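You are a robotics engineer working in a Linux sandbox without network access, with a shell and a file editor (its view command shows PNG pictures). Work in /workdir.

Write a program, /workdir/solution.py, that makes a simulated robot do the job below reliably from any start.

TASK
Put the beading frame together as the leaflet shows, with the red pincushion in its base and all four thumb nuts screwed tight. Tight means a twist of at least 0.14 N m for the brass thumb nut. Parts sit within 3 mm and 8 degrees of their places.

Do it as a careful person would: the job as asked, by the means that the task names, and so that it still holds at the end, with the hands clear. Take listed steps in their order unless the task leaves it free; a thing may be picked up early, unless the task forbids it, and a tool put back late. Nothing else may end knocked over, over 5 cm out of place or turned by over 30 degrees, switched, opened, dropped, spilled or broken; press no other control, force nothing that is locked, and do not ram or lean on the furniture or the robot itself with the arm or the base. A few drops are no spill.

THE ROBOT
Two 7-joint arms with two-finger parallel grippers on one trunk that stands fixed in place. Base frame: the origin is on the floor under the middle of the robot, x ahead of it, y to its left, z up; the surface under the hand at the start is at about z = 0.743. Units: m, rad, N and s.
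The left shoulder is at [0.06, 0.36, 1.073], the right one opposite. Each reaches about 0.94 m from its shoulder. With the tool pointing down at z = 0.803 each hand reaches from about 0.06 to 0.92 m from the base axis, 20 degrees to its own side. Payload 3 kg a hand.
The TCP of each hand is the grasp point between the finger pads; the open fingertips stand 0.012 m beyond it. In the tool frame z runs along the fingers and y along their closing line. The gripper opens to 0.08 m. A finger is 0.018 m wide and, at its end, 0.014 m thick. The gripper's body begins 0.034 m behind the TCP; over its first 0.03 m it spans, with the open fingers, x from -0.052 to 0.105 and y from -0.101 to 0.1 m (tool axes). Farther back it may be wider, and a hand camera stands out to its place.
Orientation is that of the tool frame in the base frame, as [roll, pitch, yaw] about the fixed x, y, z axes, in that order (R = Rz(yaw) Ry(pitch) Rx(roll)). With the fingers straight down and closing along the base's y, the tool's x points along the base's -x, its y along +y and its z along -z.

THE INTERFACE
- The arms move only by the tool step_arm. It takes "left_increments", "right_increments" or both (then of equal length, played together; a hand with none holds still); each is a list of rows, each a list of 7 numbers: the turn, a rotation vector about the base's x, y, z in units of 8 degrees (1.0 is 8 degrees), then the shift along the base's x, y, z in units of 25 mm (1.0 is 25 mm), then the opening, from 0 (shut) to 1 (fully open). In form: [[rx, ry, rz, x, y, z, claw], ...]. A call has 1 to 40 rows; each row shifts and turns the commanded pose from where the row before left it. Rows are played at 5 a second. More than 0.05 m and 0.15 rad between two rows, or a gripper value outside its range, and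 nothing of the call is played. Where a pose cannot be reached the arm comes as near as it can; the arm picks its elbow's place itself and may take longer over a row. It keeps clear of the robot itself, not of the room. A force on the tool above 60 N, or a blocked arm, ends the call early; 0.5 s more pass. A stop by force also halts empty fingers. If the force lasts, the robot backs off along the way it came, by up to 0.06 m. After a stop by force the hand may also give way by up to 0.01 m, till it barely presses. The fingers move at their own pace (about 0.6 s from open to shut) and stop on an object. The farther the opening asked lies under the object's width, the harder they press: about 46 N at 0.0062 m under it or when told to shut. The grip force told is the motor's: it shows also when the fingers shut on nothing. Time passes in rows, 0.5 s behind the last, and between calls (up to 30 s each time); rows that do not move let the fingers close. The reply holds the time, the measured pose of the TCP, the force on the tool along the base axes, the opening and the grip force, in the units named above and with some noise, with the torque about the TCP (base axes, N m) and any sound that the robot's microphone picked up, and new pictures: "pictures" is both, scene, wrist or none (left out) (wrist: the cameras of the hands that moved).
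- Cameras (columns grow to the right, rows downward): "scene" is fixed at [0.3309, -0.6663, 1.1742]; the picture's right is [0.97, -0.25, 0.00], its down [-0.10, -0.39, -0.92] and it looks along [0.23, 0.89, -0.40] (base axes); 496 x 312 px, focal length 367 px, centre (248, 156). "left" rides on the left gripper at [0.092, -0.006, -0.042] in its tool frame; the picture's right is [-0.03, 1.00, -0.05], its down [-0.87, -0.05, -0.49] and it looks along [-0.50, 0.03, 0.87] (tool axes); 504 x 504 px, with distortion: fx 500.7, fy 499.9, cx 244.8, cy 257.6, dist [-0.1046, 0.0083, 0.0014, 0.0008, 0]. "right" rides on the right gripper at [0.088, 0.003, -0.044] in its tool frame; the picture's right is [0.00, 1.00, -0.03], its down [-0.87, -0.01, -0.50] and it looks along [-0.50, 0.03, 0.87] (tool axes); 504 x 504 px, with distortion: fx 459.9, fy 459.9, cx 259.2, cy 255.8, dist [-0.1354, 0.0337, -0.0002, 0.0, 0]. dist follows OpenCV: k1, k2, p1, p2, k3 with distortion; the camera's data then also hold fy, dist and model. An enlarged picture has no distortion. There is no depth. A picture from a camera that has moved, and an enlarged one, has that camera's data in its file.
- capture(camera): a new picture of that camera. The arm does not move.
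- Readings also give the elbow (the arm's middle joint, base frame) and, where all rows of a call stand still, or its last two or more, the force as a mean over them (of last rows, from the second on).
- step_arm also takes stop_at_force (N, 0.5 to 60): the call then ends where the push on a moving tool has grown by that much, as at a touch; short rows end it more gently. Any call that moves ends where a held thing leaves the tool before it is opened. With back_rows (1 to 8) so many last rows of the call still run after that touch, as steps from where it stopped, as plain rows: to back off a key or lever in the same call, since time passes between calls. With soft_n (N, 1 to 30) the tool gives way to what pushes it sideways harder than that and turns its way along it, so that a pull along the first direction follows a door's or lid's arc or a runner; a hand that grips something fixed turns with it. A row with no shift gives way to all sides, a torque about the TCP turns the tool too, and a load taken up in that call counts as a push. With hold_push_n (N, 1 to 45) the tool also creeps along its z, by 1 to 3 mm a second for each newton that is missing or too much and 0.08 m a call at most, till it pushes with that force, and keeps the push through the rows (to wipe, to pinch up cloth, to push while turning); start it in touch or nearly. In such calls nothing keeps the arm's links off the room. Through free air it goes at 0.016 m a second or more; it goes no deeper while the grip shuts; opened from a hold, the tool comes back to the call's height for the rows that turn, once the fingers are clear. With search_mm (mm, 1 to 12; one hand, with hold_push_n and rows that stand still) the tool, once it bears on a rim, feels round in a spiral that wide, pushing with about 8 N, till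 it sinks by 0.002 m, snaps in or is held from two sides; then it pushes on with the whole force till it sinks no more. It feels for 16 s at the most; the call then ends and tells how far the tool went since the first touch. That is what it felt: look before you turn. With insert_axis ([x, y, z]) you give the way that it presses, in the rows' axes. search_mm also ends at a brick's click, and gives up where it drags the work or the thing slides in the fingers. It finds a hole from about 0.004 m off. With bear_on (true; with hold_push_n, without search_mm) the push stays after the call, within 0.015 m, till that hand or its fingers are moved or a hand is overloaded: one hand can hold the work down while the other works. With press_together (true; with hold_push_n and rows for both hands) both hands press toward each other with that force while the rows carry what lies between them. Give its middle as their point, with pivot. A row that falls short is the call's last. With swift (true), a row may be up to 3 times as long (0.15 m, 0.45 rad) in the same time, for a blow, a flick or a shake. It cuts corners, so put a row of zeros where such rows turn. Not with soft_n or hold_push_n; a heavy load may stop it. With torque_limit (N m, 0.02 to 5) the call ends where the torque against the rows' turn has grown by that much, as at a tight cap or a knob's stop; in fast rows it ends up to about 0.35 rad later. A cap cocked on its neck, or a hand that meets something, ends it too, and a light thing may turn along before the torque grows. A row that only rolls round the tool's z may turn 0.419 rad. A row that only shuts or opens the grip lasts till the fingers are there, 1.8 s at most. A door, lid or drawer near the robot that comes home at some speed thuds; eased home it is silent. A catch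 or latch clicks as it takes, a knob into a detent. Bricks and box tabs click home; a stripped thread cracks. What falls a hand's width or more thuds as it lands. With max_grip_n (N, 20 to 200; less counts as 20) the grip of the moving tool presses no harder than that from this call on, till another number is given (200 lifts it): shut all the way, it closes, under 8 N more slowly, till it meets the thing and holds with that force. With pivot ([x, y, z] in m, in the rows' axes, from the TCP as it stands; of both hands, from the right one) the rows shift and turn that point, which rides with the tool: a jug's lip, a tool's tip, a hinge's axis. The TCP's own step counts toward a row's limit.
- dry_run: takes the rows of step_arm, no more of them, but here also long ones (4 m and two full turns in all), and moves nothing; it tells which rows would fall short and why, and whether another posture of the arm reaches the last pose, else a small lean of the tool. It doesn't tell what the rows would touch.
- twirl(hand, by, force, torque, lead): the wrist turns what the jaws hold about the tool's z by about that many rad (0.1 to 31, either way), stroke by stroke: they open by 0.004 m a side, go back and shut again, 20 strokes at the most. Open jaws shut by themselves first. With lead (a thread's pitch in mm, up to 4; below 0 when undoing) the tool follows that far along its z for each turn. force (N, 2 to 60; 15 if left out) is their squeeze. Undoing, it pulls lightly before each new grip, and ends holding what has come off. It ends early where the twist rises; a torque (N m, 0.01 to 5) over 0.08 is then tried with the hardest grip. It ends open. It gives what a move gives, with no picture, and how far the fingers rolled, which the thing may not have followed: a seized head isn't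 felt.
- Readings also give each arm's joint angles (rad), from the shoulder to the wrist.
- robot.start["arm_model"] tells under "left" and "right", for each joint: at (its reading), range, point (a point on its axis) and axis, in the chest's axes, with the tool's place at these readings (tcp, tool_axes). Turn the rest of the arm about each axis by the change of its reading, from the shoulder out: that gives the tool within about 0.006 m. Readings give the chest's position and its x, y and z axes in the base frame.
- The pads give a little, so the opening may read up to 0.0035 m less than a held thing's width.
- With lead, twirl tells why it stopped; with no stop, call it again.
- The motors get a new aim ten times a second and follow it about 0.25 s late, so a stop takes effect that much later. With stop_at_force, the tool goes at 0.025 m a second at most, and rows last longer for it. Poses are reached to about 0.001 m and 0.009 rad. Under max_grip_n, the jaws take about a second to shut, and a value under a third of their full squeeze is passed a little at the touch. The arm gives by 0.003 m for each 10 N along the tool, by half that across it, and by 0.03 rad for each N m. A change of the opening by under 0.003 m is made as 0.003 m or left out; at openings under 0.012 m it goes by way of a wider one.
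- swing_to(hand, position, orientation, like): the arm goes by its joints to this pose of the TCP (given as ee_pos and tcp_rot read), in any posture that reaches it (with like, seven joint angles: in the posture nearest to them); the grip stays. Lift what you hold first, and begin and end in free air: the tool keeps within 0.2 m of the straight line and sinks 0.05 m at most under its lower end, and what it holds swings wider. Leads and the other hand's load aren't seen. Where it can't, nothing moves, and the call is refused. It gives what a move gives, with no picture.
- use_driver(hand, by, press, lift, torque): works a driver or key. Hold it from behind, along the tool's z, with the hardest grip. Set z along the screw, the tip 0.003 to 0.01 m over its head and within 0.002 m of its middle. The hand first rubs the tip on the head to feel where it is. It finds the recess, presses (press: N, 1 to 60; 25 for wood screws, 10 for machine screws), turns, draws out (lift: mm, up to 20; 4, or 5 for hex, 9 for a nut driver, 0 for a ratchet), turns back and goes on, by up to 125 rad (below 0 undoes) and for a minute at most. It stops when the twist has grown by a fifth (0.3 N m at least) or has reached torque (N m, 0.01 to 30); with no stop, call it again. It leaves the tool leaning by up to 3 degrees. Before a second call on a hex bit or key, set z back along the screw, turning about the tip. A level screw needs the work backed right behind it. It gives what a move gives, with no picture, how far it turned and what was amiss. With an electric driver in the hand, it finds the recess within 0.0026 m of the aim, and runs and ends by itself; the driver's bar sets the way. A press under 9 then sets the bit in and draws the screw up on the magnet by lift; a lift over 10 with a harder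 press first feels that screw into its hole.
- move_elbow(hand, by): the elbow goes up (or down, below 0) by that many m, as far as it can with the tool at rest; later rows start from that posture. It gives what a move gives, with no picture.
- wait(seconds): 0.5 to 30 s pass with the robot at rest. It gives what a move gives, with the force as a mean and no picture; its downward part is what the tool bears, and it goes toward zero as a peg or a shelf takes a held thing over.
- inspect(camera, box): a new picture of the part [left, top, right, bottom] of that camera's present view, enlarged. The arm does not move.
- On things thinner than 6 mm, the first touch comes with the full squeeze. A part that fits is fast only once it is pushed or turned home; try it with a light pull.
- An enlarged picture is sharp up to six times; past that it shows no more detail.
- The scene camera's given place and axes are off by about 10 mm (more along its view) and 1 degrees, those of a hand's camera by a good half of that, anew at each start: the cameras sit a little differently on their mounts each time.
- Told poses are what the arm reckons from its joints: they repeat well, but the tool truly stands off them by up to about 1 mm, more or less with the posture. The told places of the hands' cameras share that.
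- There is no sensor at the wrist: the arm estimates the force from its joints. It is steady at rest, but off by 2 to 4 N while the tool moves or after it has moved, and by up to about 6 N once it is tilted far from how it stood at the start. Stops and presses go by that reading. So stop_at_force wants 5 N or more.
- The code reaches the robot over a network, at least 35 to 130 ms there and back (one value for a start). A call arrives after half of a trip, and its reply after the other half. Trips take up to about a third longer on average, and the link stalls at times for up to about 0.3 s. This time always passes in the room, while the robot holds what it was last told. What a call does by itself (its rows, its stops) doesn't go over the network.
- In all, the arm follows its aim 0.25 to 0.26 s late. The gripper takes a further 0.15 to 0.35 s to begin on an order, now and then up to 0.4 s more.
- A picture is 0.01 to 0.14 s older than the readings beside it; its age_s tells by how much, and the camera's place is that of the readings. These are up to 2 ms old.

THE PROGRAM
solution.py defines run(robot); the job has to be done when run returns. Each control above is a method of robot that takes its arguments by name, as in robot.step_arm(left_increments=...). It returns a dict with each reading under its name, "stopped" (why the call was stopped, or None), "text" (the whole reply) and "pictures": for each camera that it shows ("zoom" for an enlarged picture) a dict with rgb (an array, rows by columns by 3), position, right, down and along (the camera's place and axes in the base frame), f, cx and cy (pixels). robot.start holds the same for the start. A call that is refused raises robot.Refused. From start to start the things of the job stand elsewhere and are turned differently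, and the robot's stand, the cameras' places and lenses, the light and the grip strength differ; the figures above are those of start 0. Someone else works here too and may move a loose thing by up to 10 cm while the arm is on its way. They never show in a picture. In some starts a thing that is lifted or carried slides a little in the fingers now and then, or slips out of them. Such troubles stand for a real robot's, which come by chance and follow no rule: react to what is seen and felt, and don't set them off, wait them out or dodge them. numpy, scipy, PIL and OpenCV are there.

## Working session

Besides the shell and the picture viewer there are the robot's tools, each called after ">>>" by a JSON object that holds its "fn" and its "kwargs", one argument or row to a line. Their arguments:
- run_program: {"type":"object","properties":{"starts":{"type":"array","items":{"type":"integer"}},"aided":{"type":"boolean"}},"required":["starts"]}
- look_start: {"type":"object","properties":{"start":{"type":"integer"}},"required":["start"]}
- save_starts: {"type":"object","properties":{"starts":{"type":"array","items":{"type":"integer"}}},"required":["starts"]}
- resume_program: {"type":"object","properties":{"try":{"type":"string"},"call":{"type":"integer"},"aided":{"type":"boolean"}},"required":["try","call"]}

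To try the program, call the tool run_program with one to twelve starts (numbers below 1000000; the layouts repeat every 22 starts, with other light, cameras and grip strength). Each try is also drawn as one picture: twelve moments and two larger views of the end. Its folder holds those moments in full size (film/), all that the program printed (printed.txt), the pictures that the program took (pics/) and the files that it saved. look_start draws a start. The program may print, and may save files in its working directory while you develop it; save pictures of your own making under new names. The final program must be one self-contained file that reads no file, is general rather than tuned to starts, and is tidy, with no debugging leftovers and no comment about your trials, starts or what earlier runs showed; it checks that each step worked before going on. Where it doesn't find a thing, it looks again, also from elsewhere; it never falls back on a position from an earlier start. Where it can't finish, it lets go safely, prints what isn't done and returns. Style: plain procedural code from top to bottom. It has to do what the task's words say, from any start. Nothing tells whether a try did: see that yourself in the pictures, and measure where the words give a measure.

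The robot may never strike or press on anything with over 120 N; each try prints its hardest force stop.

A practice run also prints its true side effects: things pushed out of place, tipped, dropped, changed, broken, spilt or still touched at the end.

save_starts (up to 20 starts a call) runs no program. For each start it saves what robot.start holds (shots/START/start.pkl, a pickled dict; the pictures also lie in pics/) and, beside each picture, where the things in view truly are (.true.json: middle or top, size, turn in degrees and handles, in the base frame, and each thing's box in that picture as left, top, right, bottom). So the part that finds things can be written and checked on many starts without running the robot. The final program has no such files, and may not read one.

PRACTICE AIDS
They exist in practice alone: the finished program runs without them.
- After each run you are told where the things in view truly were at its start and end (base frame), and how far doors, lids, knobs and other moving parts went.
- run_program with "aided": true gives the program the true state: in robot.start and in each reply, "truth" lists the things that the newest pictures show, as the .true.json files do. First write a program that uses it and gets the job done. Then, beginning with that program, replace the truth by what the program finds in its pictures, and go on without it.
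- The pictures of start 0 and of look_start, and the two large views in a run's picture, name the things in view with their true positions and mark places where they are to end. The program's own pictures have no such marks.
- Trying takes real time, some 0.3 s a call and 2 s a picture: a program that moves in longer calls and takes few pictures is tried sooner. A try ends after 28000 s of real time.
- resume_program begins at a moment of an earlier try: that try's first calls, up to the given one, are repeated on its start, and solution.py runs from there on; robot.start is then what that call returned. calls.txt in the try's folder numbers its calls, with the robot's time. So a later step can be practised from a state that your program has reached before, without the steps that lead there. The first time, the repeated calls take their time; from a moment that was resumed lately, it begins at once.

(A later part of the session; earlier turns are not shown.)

```bash
cd /workdir; cat $(ls -d runs/* | tail -1)/log.txt | cut -c1-420
```

```text
True 0.9926170765767862 [0.68 0.01 0.76]
cushion right
  look [ 0.19 -0.7   1.44] [ 0.38 -0.48 -0.32] 0.57
  settle 7 [ 0.3  -0.35 -0.05] [-4.45  3.14 -2.38]
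  grip 0.0294 35.2
  inhand [-0.12  0.15 -0.22] [-0.16  0.58  0.  ] 0.18396012727744512
  look [ 0.46  0.11 -0.73] [ 0. -0.  0.] 0.68
  settle 1 [0.09 0.04 0.74] [ 3.96  1.1  -1.86]
  lower stopped in row 1 (right hand): the force on the tool changed by as much as was asked; the commanded pose now lies on the row's line, as far along as the tool got [-0.79  0.46  1.36] [-0.2 -0.7 -0.6] ['clock: 189.6', "stopped in row 1 (right hand): the force on the tool changed by as much as was asked; the commanded pose now lies on the row's line, as far along as the tool got"]
  push 8 None [-0.19 -0.84  1.26] [-3.6  5.   6.6] ['clock: 206.7', 'the right tool went since the first touch: [0.0006, -0.0012, -0.0001]']
  push 20 None [ 0.01 -0.84  1.26] [-8.1  1.6 20.2] ['clock: 208.5']
  push 40 None [ 0.01 -0.84  1.26] [-18.3  -4.8  40. ] ['clock: 210.2']
leg right
  look [ 0.96 -0.36 -0.5 ] [-0.34 -0.54 -2.4 ] 0.44
  settle 7 [ 0.85 -0.22 -0.65] [-0.1  -1.17 -3.47]
  grip 0.0192 37.2
  inhand [0.09 0.26 0.07] [-0.44 -0.64  0.16] 0.5741837875534138
  look [-0.9  -1.03  0.38] [-0. -0. -0.] 0.61
  settle 5 [ 0.11 -0.14  0.7 ] [-0.58  2.   -1.12]
  lower stopped in row 1 (right hand): the force on the tool changed by as much as was asked; the commanded pose now lies on the row's line, as far along as the tool got [ 0.49 -0.26  0.1 ] [-0.3 -0.6  0.8] ['clock: 275.4', 'stops so far: 1, the hardest at 65 N', "stopped in row 1 (right hand): the force on the tool changed by as much as was asked; the commanded pose now lies on the row's line, as far along as the to
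  push 8 None [-1.41 -1.06  0.1 ] [ 2.6 -6.4  9.1] ['clock: 292.5', 'the right tool went since the first touch: [-0.0022, -0.0011, 0.0]', 'stops so far: 1, the hardest at 65 N']
  push 20 None [-1.21 -1.26  0.1 ] [-1.  -7.6 19.5] ['clock: 294.2', 'stops so far: 1, the hardest at 65 N']
  push 40 None [-0.81 -1.16 -0.2 ] [-8.3 -9.2 39.4] ['clock: 296.0', 'stops so far: 1, the hardest at 65 N']
leg right
  look [ 0.59 -0.8  -1.21] [-0.2  -0.26 -0.91] 0.46
  settle 6 [-0.06 -0.    1.95] [-3.75  0.44 -2.62]
  grip 0.0192 36.8
  inhand [-0.13  0.5   0.01] [-0.87  0.72  0.24] 0.33721713815983684
  look [-2.21 -0.01  0.79] [-0.  0. -0.] 0.57
  settle 7 [ 0.16 -0.04  0.61] [-0.41  0.   -3.14]
  lower stopped in row 2 (right hand): the force on the tool changed by as much as was asked; the commanded pose now lies on the row's line, as far along as the tool got [-0.96  0.94 -1.61] [ 0.  -1.3  0.3] ['clock: 350.5', 'stops so far: 1, the hardest at 65 N', "stopped in row 2 (right hand): the force on the tool changed by as much as was asked; the commanded pose now lies on the row's line, as far along as the to
  push 8 None [-2.26  2.14 -2.21] [-1.8 -6.2  9.4] ['clock: 367.5', 'the right tool went since the first touch: [-0.0014, 0.0012, -0.0004]', 'stops so far: 1, the hardest at 65 N']
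  push 20 None [-2.06  2.24 -2.21] [-5.4 -6.1 21.2] ['clock: 369.2', 'stops so far: 1, the hardest at 65 N']
  push 40 None [-1.96  2.24 -2.21] [-11.9 -10.1  42.1] ['clock: 371.0', 'stops so far: 1, the hardest at 65 N']
leg right
  look [-0.75 -0.78 -0.75] [-0.07 -0.13 -1.38] 0.44
  settle 7 [0.62 0.09 2.21] [1.76 0.52 2.39]
  grip 0.0192 36.6
  inhand [-0.21 -0.29 -0.37] [ 0.04 -0.52 -0.2 ] 0.4310312111908666
  look [ 0.81 -1.05 -0.59] [-0.  0. -0.] 0.65
  settle 7 [31.69 -0.16 -7.27] [ 2.98 -6.6  -8.5 ]
  lower None [-191.99    5.46   41.67] [0.2 0.9 0.2] ['clock: 441.9', 'stops so far: 1, the hardest at 65 N']
  push 8 None [-195.19    7.56  -11.63] [-1.4 -2.3  9.7] ['clock: 462.0', 'the right tool went since the first touch: [-0.0011, 0.003, 0.0]', 'stops so far: 1, the hardest at 65 N']
  push 20 None [-194.69    8.06  -11.13] [-4.5 -4.3 20.5] ['clock: 463.8', 'stops so far: 1, the hardest at 65 N']
  push 40 None [-193.89    9.86  -11.63] [-6.5 -4.8 38.6] ['clock: 465.5', 'stops so far: 1, the hardest at 65 N']
leg right
  look [-0.89 -2.68  0.88] [0.29 0.33 2.28] 0.2
  settle 7 [ 1.74 -0.56  3.53] [ 4.33 -1.04 -2.  ]
  grip 0.0192 37.7
  inhand [-0.07 -0.58 -0.1 ] [ 0.38 -0.4  -0.14] 0.4672636341205074
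  look [0.66 1.1  0.9 ] [ 0.  0. -0.] 0.53
  settle 7 [ 0.   -0.04  0.81] [ 3.97 -5.62 -1.49]
  lower stopped in row 1 (right hand): the force on the tool changed by as much as was asked; the commanded pose now lies on the row's line, as far along as the tool got [-1.   -0.46 12.99] [0.4 0.6 1.4] ['clock: 527.4', 'stops so far: 1, the hardest at 65 N', "stopped in row 1 (right hand): the force on the tool changed by as much as was asked; the commanded pose now lies on the row's line, as far along as the tool 
  push 8 stopped in row 6 (right hand): it sank and bears again, or is held from two sides; the commanded pose is now the measured one [-0.2   0.84 -1.91] [0.9 1.1 1. ] ['clock: 531.3', 'the right tool went since the first touch: [0.0006, 0.001, -0.0148]', 'stops so far: 1, the hardest at 65 N', 'stopped in row 6 (right hand): it sank and bears again, or is held from two sides; the commanded pose is now the measured 
  push 20 None [-0.    0.94 -1.91] [-6.8 -4.9 21.2] ['clock: 533.0', 'stops so far: 1, the hardest at 65 N']
  push 40 None [ 0.6   1.24 -2.01] [-14.2 -10.5  41.4] ['clock: 534.8', 'stops so far: 1, the hardest at 65 N']
slat left
  look [ 0.11 -0.86  0.06] [0.19 0.08 0.01] 0.8
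  settle 7 [-0.08 -0.37 -3.14] [-1.16 -2.49  0.15]
  grip 0.0231 36.3
  inhand [ 1.24 -0.13  0.71] [-0.1  -2.07  0.35] 0.4373514360086135
  settle 7 [-0.   -0.27 -0.15] [ 1.54 -7.01  1.92]
  lower stopped in row 1 (left hand): the force on the tool changed by as much as was asked; the commanded pose now lies on the row's line, as far along as the tool got [-0.6   0.07  7.35] [ 0.3  2.2 -1. ] ['clock: 605.4', 'stops so far: 1, the hardest at 65 N', "stopped in row 1 (left hand): the force on the tool changed by as much as was asked; the commanded pose now lies on the row's line, as far along as the tool
  push 8 None [-0.4  -1.13  5.55] [-0.6  4.2  8.8] ['clock: 622.6', 'the left tool went since the first touch: [-0.0001, -0.001, -0.0001]', 'stops so far: 1, the hardest at 65 N']
  push 20 None [-0.2  -1.23  5.45] [-6.   8.2 22.5] ['clock: 624.4', 'stops so far: 1, the hardest at 65 N']
  push 40 None [ 0.2  -2.93  5.05] [-10.    9.   41.2] ['clock: 626.1', 'stops so far: 1, the hardest at 65 N']
slat left
  look [ 1.01 -3.56 -0.01] [ 0.16  0.1  -1.62] 0.8
  settle 7 [-0.09 -0.37 -3.01] [-6.36 -4.01 -2.4 ]
  grip 0.0231 36.9
  inhand [0.19 0.07 0.02] [0.04 0.18 0.84] 0.24662467326552745
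  settle 7 [-0.15  0.32  0.35] [-4.54  7.03  1.91]
  lower stopped in row 2 (left hand): the force on the tool changed by as much as was asked; the commanded pose now lies on the row's line, as far along as the tool got [-0.45  0.08  2.05] [-0.8 -0.6  1.1] ['clock: 684.8', 'stops so far: 2, the hardest at 231 N', "stopped in row 2 (left hand): the force on the tool changed by as much as was asked; the commanded pose now lies on the row's line, as far along as the too
  push 8 stopped in row 6 (left hand): it sank and bears again, or is held from two sides; the commanded pose is now the measured one [-0.65  1.98 -7.75] [ 1.  -0.6  1. ] ['clock: 693.2', 'the left tool went since the first touch: [-0.0008, 0.0022, -0.0086]', 'stops so far: 2, the hardest at 231 N', 'stopped in row 6 (left hand): it sank and bears again, or is held from two sides; the commanded pose is now the measur
  push 20 None [  1.85   1.68 -10.95] [ 7.4 -0.2 17.3] ['clock: 694.9', 'stops so far: 2, the hardest at 231 N']
  push 40 None [  5.55   1.38 -19.85] [18.2 -1.9 34.5] ['clock: 696.7', 'stops so far: 2, the hardest at 231 N']
roller left
  look [ 1.04  0.41 -0.08] [-0.07  0.17  1.3 ] 0.08
  settle 7 [ 0.44  0.31 -0.38] [-1.84 -6.69 -0.09]
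  grip 0.0213 36.9
  inhand [ 0.11 -0.23 -0.22] [ 0.21 -0.34 -0.57] 0.34697368012546304
  settle 7 [0.34 0.1  0.47] [0.01 1.59 0.13]
  lower None [-0.64 -0.5  -1.97] [1.4 1.2 3.3] ['clock: 769.7', 'stops so far: 3, the hardest at 231 N']
  push 8 stopped in row 6 (left hand): it sank and bears again, or is held from two sides; the commanded pose is now the measured one [  2.26  -0.2  -13.47] [ 0.6 -0.9  3.1] ['clock: 772.8', 'the left tool went since the first touch: [0.0018, 0.0005, -0.0108]', 'stops so far: 3, the hardest at 231 N', 'stopped in row 6 (left hand): it sank and bears again, or is held from two sides; the commanded pose is now the meas
  push 20 None [  5.46  -1.6  -19.07] [ 2.7  1.8 18.1] ['clock: 774.6', 'stops so far: 3, the hardest at 231 N']
  push 40 None [  9.36  -2.1  -20.97] [ 4.6  3.6 40.1] ['clock: 776.3', 'stops so far: 3, the hardest at 231 N']
roller left
  look [-0.8  -0.26 -1.19] [-0.17  0.53 -0.34] 0.03
  settle 7 [ 0.02 -0.25 -0.09] [ 3.15 -5.6  -3.86]
  grip 0.0 25.7
  inhand [-0.03 -0.06 -0.03] [-0.    0.08 -0.17] 0.05564553671891817
  settle 7 [-0.09  0.66  0.27] [-0.02 -3.59 -4.87]
  lower None [-0.41 -0.16 -4.47] [-1.  -1.3 -0.4] ['clock: 837.0', 'stops so far: 4, the hardest at 231 N']
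  push 8 stopped in row 6 (left hand): it sank and bears again, or is held from two sides; the commanded pose is now the measured one [ -0.91  -2.26 -64.07] [-1.1 -1.3 -0.4] ['clock: 843.3', 'the left tool went since the first touch: [-0.0004, -0.0014, -0.0136]', 'stops so far: 4, the hardest at 231 N', 'stopped in row 6 (left hand): it sank and bears again, or is held from two sides; the commanded pose is now the me
  push 20 None [ -0.61  -2.06 -64.27] [-9.6  2.5 20. ] ['clock: 845.1', 'stops so far: 4, the hardest at 231 N']
  push 40 None [ -0.61  -1.96 -64.37] [-16.5   4.5  39. ] ['clock: 846.8', 'stops so far: 4, the hardest at 231 N']
nut right
  look [ 0.05 -0.83  0.02] [-0.18  0.25 -0.32] 0.61
  settle 7 [-0.02 -0.31  0.02] [-3.58  1.85 -2.4 ]
  grip 0.0249 36.6
  inhand [ 0.02 -0.26  0.1 ] [-0.22 -0.06 -0.  ] 0.41035625876154513
  settle 1 [0.12 0.   0.17] [-1.7   1.13 -3.86]
  lower stopped in row 1 (right hand): the force on the tool changed by as much as was asked; the commanded pose now lies on the row's line, as far along as the tool got [0.18 0.1  7.43] [-1.3  0.2  0.5] ['clock: 905.1', 'stops so far: 5, the hardest at 231 N', "stopped in row 1 (right hand): the force on the tool changed by as much as was asked; the commanded pose now lies on the row's line, as far along as the tool
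  push 8 None [0.88 2.3  7.53] [-0.9 -0.5  8.5] ['clock: 922.2', 'the right tool went since the first touch: [0.0005, 0.0026, 0.0001]', 'stops so far: 5, the hardest at 231 N']
  push 20 None [1.68 2.4  6.73] [-2.4 -0.3 19.8] ['clock: 924.0', 'stops so far: 5, the hardest at 231 N']
  push 40 None [  3.78   6.2  -14.37] [ 0.6  3.2 32.2] ['clock: 925.7', 'stops so far: 5, the hardest at 231 N']
  twirl [  1.08   4.4  -14.17] 0.0048 ['clock: 956.7', 'heard: thud', 'stops so far: 5, the hardest at 231 N', 'fingers rolled: 2.461', 'strokes: 3', 'stopped: the grip shut on nothing'] []
nut right
  look [-0.73 -0.1   0.03] [-0.31  0.12 -0.16] 0.6
  settle 7 [-0.22  0.24  0.03] [0.33 5.5  0.69]
  grip 0.0249 37.1
  inhand [0.17 0.03 0.15] [-0.21 -0.02 -0.01] 0.4027944048794535
  settle 7 [-0.22  0.16 -0.23] [-5.39 -2.49  4.14]
  lower stopped in row 1 (right hand): the force on the tool changed by as much as was asked; the commanded pose now lies on the row's line, as far along as the tool got [0.22 0.54 7.73] [ 1.5 -0.2  1.5] ['clock: 1012.9', 'stops so far: 5, the hardest at 231 N', "stopped in row 1 (right hand): the force on the tool changed by as much as was asked; the commanded pose now lies on the row's line, as far along as the too
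  push 8 None [-0.78  1.84  6.03] [ 2.  -2.8  9.6] ['clock: 1030.0', 'the right tool went since the first touch: [-0.0015, 0.0014, -0.0014]', 'stops so far: 5, the hardest at 231 N']
  push 20 None [-0.58  2.74  6.33] [ 0.9 -3.3 22. ] ['clock: 1031.8', 'stops so far: 5, the hardest at 231 N']
  push 40 None [0.92 4.04 5.73] [-2.1 -1.9 40.4] ['clock: 1033.5', 'stops so far: 5, the hardest at 231 N']
  twirl [ -0.18   3.54 -14.17] 0.015 ['clock: 1035.3', 'stops so far: 5, the hardest at 231 N', 'fingers rolled: 0.0', 'strokes: 0', 'stopped: the grip shut on nothing'] [([0.617, -0.08, 0.855], 180.0)]
nut right
  look [ 0.09 -0.09 -0.21] [-0.24 -0.17 -0.1 ] 0.57
  settle 1 [-0.23 -0.16  0.29] [ 1.32  0.2  -1.47]
  grip 0.0249 37.1
  inhand [-0.12 -0.28 -0.12] [-0.28 -0.01 -0.  ] 0.37309750810622033
  settle 7 [20.77 13.09  1.47] [-2.61 -2.47 44.14]
  lower None [-120.67  -81.59  -10.67] [-0.2 -0.3 -0.6] ['clock: 1084.2', 'stops so far: 5, the hardest at 231 N']
  push 8 None [-124.37  -79.99  -81.57] [ 0.2 -4.2  8.7] ['clock: 1105.6', 'the right tool went since the first touch: [-0.0032, 0.0004, -0.0001]', 'stops so far: 5, the hardest at 231 N']
  push 20 None [-124.37  -79.89  -81.77] [-4.  -4.8 21.5] ['clock: 1107.3', 'stops so far: 5, the hardest at 231 N']
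  push 40 None [-123.67  -79.59  -83.67] [-10.9  -8.9  41.8] ['clock: 1109.1', 'stops so far: 5, the hardest at 231 N']
  twirl [-122.77  -80.29  -83.57] 0.0 ['clock: 1173.5', 'stops so far: 5, the hardest at 231 N', 'fingers rolled: 2.112', 'strokes: 3', 'stopped: the grip shut on nothing'] [([0.641, -0.091, 0.855], 153.0)]
nut right
  look [-0.49 -0.24  0.43] [0.02 0.36 0.1 ] 0.51
  settle 7 [-2.34  0.75 -8.77] [-14.96   2.34  -5.6 ]
  grip 0.0252 36.9
  inhand [-0.48  0.06 -0.42] [ 0.18  0.08 -0.  ] 0.41097064663801736
  settle 7 [-0.06 -0.35 -0.53] [ 6.06 -3.85 -4.86]
  lower None [ 3.56 -2.15 23.83] [ 0.9 -1.3 -1.9] ['clock: 1230.2', 'stops so far: 6, the hardest at 231 N']
  push 8 None [  0.76   0.15 -56.07] [ 1.2  0.  -1.2] ['clock: 1242.8', 'stops so far: 6, the hardest at 231 N']
  push 20 None [ -0.14   1.95 -82.87] [-4.  -5.4 16.1] ['clock: 1244.6', 'stops so far: 6, the hardest at 231 N']
  push 40 None [  0.36   2.75 -83.07] [-10.9 -10.5  41.3] ['clock: 1246.3', 'stops so far: 6, the hardest at 231 N']
  twirl [ 36.76   0.45 -77.17] 0.0591 ['clock: 1310.0', 'stops so far: 6, the hardest at 231 N', 'fingers rolled: 14.835', 'strokes: 6'] [([0.606, -0.087, 0.855], 141.0)]
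  twirl [ 38.66   0.25 -74.97] 0.0396 ['clock: 1374.1', 'stops so far: 6, the hardest at 231 N', 'fingers rolled: 15.708', 'strokes: 6'] [([0.606, -0.087, 0.855], 141.0)]
  twirl [ 38.36   0.55 -73.07] 0.0387 ['clock: 1437.3', 'stops so far: 6, the hardest at 231 N', 'fingers rolled: 15.708', 'strokes: 6'] [([0.606, -0.087, 0.855], 141.0)]
```

```bash
cd /workdir && cat build.sh && wc -l src/* dev/* tmp/*.py && ls runs
```

```text
#!/bin/bash
cd /workdir; cat src/*.py "$@" > solution.py; python3 -m py_compile solution.py
   93 src/10_base.py
   95 src/15_shapes.py
  112 src/20_arm.py
  118 src/30_cam.py
  194 src/40_fit.py
   54 dev/collect.py
   73 dev/exp1.py
   29 dev/t1.py
   17 tmp/c2.py
   30 tmp/c3.py
   66 tmp/cal1.py
    8 tmp/ed.py
   23 tmp/g1.py
   15 tmp/geo.py
   28 tmp/lib.py
   13 tmp/mont.py
   17 tmp/tab.py
  985 total
002_start1
004_start0
005_start0
006_start0
007_start17
008_start7
009_start21
009_start9
010_start0
010_start10
010_start15
010_start18
010_start2
010_start20
010_start21
010_start4
010_start5
010_start6
010_start7
010_start9
011_start2
```

```bash
cd /workdir && cat src/10_base.py src/15_shapes.py src/20_arm.py
```

```text
"""Assembles the beading frame: pincushion, four legs, two slats, two rollers, four thumb nuts."""
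import itertools

import cv2
import numpy as np
from scipy import ndimage
from scipy.optimize import least_squares
from scipy.spatial.transform import Rotation

HANDS = ("left", "right")
OTHER = {"left": "right", "right": "left"}
SIDE = {"left": 1.0, "right": -1.0}
X, Y, Z = np.eye(3)
DOWN = np.diag([-1.0, 1.0, -1.0])
MM = 0.001
DEG = np.pi / 180
NOMINAL_TABLE = 0.743


# ---------------------------------------------------------------- poses (4 x 4 matrices)

def unit(v):
    return v / np.maximum(np.linalg.norm(v, axis=-1, keepdims=True), 1e-12)


def length(v):
    return np.linalg.norm(v, axis=-1)


def dot(a, b):
    return (a * b).sum(-1)


def wrap(angle, period=2 * np.pi):
    return (angle + period / 2) % period - period / 2


def turn(vector):
    return Rotation.from_rotvec(vector).as_matrix()


def turn_vector(rot):
    return Rotation.from_matrix(rot).as_rotvec()


def turn_between(a, b):
    axis = np.cross(a, b)
    return unit(axis) * np.arctan2(length(axis), dot(a, b))


def pose(place=(0, 0, 0), rot=np.eye(3)):
    place, rot = np.asarray(place, float), np.asarray(rot, float)
    out = np.zeros(np.broadcast_shapes(place.shape[:-1], rot.shape[:-2]) + (4, 4))
    out[..., :3, :3], out[..., :3, 3], out[..., 3, 3] = rot, place, 1
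    return out


def place_of(frame):
    return frame[..., :3, 3]


def rot_of(frame):
    return frame[..., :3, :3]


def inverse(frame):
    return np.linalg.inv(frame)


def shifted(frame, by):
    return pose(place_of(frame) + by, rot_of(frame))


def nudged(frame, change):
    """The frame after a small turn and shift in its own axes."""
    return frame @ pose(change[..., 3:6], turn(change[..., :3]))


def rotate(frame, vectors):
    return vectors @ np.swapaxes(rot_of(frame), -1, -2)


def apply(frame, points):
    points = np.asarray(points, float)
    if points.ndim == 1:
        return rot_of(frame) @ points + place_of(frame)
    return rotate(frame, points) + place_of(frame)[..., None, :]


def grid(*axes):
    return np.stack(np.meshgrid(*axes, indexing="ij"), -1).reshape(-1, len(axes))


# ---------------------------------------------------------------- shapes of the parts

# Millimetres at scale 1. Solids are (form, middle, half sizes); "rod" runs along x, "post" along z.
# Holes are (form, middle of the rim, half width, side that it opens to).
DRAWINGS = {
    "base": {"solids": [("box", (0, 0, -13), (120, 90, 13))],
             "holes": [("box", (0, 0, 0), 5.7, 1)] + [("box", (x, y, 0), 6.6, 1) for x in (-95, 95) for y in (-65, 65)]},
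    "leg": {"solids": [("box", (0, 0, 30), (9.8, 9.8, 29.8)), ("box", (0, 0, -8), (6, 6, 8)),
                       ("post", (0, 0, 73.5), (3, 3, 13.7)), ("post", (0, 0, 87.6), (2.2, 2.2, 0.4))],
            "holes": []},
    "slat": {"solids": [("box", (0, 0, 0), (83, 12, 5))],
             "holes": [("post", (x, 0, 5 * side), 3.8, side) for x in (-65, 65) for side in (-1, 1)]},
    "roller": {"solids": [("rod", (0, 0, 0), (75, 11.5, 11.5))] + [("box", (x, 0, 0), (20, 11, 6)) for x in (-95, 95)],
               "holes": [("post", (x, 0, 6 * side), 3.8, side) for x in (-95, 95) for side in (-1, 1)]},
    "nut": {"solids": [("post", (0, 0, -0.5), (13, 13, 6.5)), ("post", (0, 0, 6.5), (12.05, 12.05, 0.5))],
            "holes": [("post", (0, 0, -7), 3.8, -1)]},
    "cushion": {"solids": [("ball", (0, 0, 20), (21.8, 21.8, 14.5)), ("post", (0, 0, 4), (15, 15, 4)),
                           ("post", (0, 0, -7), (5, 5, 7)), ("post", (0, 0, 34.4), (5.1, 5.1, 0.3))],
                "holes": []},
}
CORNER, OUTLINE, RIM = 0, 1, 2


def ring(count, phase=0.0):
    angles = (np.arange(count) + phase) * 2 * np.pi / count
    return np.c_[np.cos(angles), np.sin(angles), np.zeros(count)]


def spread(half):
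    count = int(np.clip(half / 1.5, 5, 24))
    return ((np.arange(count) + 1) / (count + 1) * 2 - 1)[:, None] * half


def solid_edges(form, half):
    """Samples of a solid's edges: point, direction, the normals of both faces, and the kind of edge."""
    if form == "box":
        for axis, one, two in itertools.product(range(3), (-1, 1), (-1, 1)):
            along, first, second = np.roll(np.eye(3), -axis, axis=0) * [[1], [one], [two]]
            yield (first + second) * half + spread(half[axis]) * along, along, first, second, CORNER
    elif form == "post":
        out = ring(int(np.clip(half[0] * 3, 16, 36)))
        yield (out + Z) * half, np.cross(Z, out), out if half[2] > 1 else Z, Z, CORNER
        if half[2] > 1:
            yield (out - Z) * half, np.cross(Z, out), out, -Z, CORNER
            for height in spread(half[2]):
                yield ring(32) * half + height * Z, Z, ring(32, -0.5), ring(32, 0.5), OUTLINE
    elif form == "rod":
        for *vectors, kind in solid_edges("post", np.roll(half, -1)):
            yield *(np.roll(v, 1, axis=-1) for v in vectors), kind
    else:
        def globe(latitude, phase=0.0):
            return ring(24, phase) * np.cos(latitude * DEG) + Z * np.sin(latitude * DEG)
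        for level in range(-75, 76, 15):
            for first, second in ((globe(level, -0.5), globe(level, 0.5)), (globe(level - 7.5), globe(level + 7.5))):
                yield globe(level) * half, np.zeros(3), unit(first / half), unit(second / half), OUTLINE


def hole_edges(form, half, side):
    if form == "box":
        for out in ring(4):
            yield out * half + spread(half) * np.cross(Z, out), np.cross(side * Z, out), side * Z, side * Z, RIM
    else:
        yield ring(20) * half, np.cross(side * Z, ring(20)), side * Z, side * Z, RIM


def make_shape(drawing, scale):
    samples = []
    for form, middle, half in drawing["solids"]:
        samples += [(middle, *edge) for edge in solid_edges(form, np.array(half, float))]
    for form, middle, half, side in drawing["holes"]:
        samples += [(middle, *edge) for edge in hole_edges(form, half, side)]
    rows = np.vstack([np.hstack(np.broadcast_arrays((point + middle) * scale * MM, *rest)) for middle, point, *rest in samples])
    return {"solids": [(form, np.array(middle) * scale * MM, np.array(half) * scale * MM)
                       for form, middle, half in drawing["solids"]],
            "points": rows[:, :3], "directions": rows[:, 3:6], "normals": (rows[:, 6:9], rows[:, 9:12]), "kinds": rows[:, 12]}


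def distance_to(solids, points):
    """Signed distance of points, given in the solids' own frame, from the nearest of the solids."""
    nearest = np.full(points.shape[:-1], np.inf)
    for form, middle, half in solids:
        x, y, z = np.moveaxis(abs(points - middle), -1, 0)
        if form == "box":
            gaps = [x - half[0], y - half[1], z - half[2]]
        elif form == "post":
            gaps = [np.hypot(x, y) - half[0], z - half[2]]
        elif form == "rod":
            gaps = [x - half[0], np.hypot(y, z) - half[2]]
        else:
            gaps = [length(points - middle) * (1 - 1 / (length((points - middle) / half) + 1e-9))]
        outside = np.sqrt(sum(np.maximum(gap, 0) ** 2 for gap in gaps))
        nearest = np.minimum(nearest, outside + np.minimum(np.max(gaps, axis=0), 0))
    return nearest


# ---------------------------------------------------------------- the arms

UPPER_ARM, FOREARM, FOREARM_BEND = 0.3266, 0.3928, 0.2116
WRIST_OFFSET, TOOL_LENGTH = 0.088, 0.207
ROLL_RANGE = (-3.55, 1.98)
FULL_OPENING = 0.08


def shoulder(hand):
    return np.array([0.06, 0.36 * SIDE[hand], 1.073])


def arm_shape(hand, tip, along):
    """Elbow, wrist, forearm direction and wrist offset direction of an arm that keeps its elbow up."""
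    flange = tip - TOOL_LENGTH * along
    forearm = unit((flange - shoulder(hand)) * [1, 1, 0]) - 0.35 * Z
    for _ in range(5):
        outward = unit(forearm - dot(forearm, along)[..., None] * along)
        wrist = flange - WRIST_OFFSET * outward
        line = unit(wrist - shoulder(hand))
        span = np.clip(length(wrist - shoulder(hand)), 0.1, UPPER_ARM + FOREARM - 1e-6)[..., None]
        part = (span ** 2 + UPPER_ARM ** 2 - FOREARM ** 2) / (2 * span)
        elbow = shoulder(hand) + part * line + np.sqrt(UPPER_ARM ** 2 - part ** 2) * unit(Z - line * line[..., 2:])
        link = unit(wrist - elbow)
        forearm = np.cos(FOREARM_BEND) * link - np.sin(FOREARM_BEND) * unit(Z - link * link[..., 2:])
    return elbow, wrist, forearm, outward


def wrist_roll(hand, tool):
    """The angle of the last joint at that tool pose."""
    along, back = tool[..., :3, 2], -tool[..., :3, 0]
    outward = arm_shape(hand, place_of(tool), along)[3]
    angle = SIDE[hand] * np.arctan2(dot(np.cross(back, outward), along), dot(back, outward))
    return wrap(angle - np.mean(ROLL_RANGE)) + np.mean(ROLL_RANGE)


def rolled(hand, tip, along, roll):
    """The tool pose with that tip, direction and angle of the last joint."""
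    outward = arm_shape(hand, tip, along)[3]
    across = SIDE[hand] * np.sin(roll) * np.cross(along, outward) - np.cos(roll) * outward
    return pose(tip, np.stack([across, np.cross(along, across), along], -1))


def strain(hand, tool):
    """0 where the arm reaches the tool pose with ease, 1 or more where it does not reach it."""
    along = tool[..., :3, 2]
    _, wrist, forearm, _ = arm_shape(hand, place_of(tool), along)
    span = length(wrist - shoulder(hand))
    radius = length((wrist - shoulder(hand))[..., :2])
    bend = np.arccos(np.clip(dot(forearm, along), -1, 1))
    roll = abs(wrist_roll(hand, tool) - np.mean(ROLL_RANGE)) - np.ptp(ROLL_RANGE) / 2
    return np.max([(span - 0.66) / 0.05, (0.30 - radius) / 0.08, (0.55 - bend) / 0.25, 1 + roll / 0.3, 0 * span], axis=0)


def tool_path(hand, start, end):
    """Tool poses along the straight line, turning the way that keeps the last joint in its range."""
    rolls = wrist_roll(hand, start), wrist_roll(hand, end)
    shift = place_of(end) - place_of(start)
    twist = turn_vector(rot_of(end) @ rot_of(start).T)
    steps = int(max(length(shift) / 0.035, length(twist) / 0.11, abs(rolls[1] - rolls[0]) / 0.11)) + 1
    share = np.linspace(0, 1, steps + 1)[1:, None]
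    tips = place_of(start) + share * shift
    if abs(rolls[1] - rolls[0]) < 1.0:
        return pose(tips, turn(share * twist) @ rot_of(start))
    along = turn(share * turn_between(start[:3, 2], end[:3, 2])) @ start[:3, 2]
    return rolled(hand, tips, along, rolls[0] + share * (rolls[1] - rolls[0]))


def joint_axes(job, hand):
    """Direction and a point of each joint's axis as the arm stands now."""
    model, chain, axes = job["now"]["arm_model"][hand], pose(job["now"]["chest position"]), []
    for axis, point, change in zip(unit(np.array(model["axis"])), np.array(model["point"]),
                                   np.subtract(job["now"][hand + "_joint angles"], model["at"])):
        axes.append((rotate(chain, axis), apply(chain, point)))
        chain = chain @ pose(point, turn(axis * change)) @ pose(-point)
    return axes


def call(job, control, **arguments):
    reply = getattr(job["robot"], control)(**arguments)
    job["now"].update(reply)
    job["at_rest"] = control in ("wait", "inspect")
    return reply


def tool_pose(job, hand):
    now = job["now"]
    return pose(now[hand + "_ee_pos"], Rotation.from_euler("xyz", now[hand + "_tcp_rot"]).as_matrix())


def follow(job, hand, path, **options):
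    """Plays the tool poses as rows. Tells why the arm stopped early, or None."""
    rows, last = [], job["aim"][hand]
    for tool in path:
        twist, shift = turn_vector(rot_of(tool) @ rot_of(last).T), place_of(tool) - place_of(last)
        parts = int(max(length(twist) / 0.135, length(shift) / 0.045)) + 1
        rows += [[*(twist / (8 * DEG) / parts), *(shift / 0.025 / parts), job["opening"][hand] / FULL_OPENING]] * parts
        last = tool
    for first in range(0, len(rows), 40):
        batch = np.array(rows[first:first + 40]).tolist()
        reply = call(job, "step_arm", **{hand + "_increments": batch}, **options)
        if reply["stopped"]:
            job["aim"][hand] = tool_pose(job, hand)
            return reply["stopped"]
    job["aim"][hand] = last
    return None


def move(job, hand, tool, **options):
    return follow(job, hand, tool_path(hand, job["aim"][hand], tool), **options)
```

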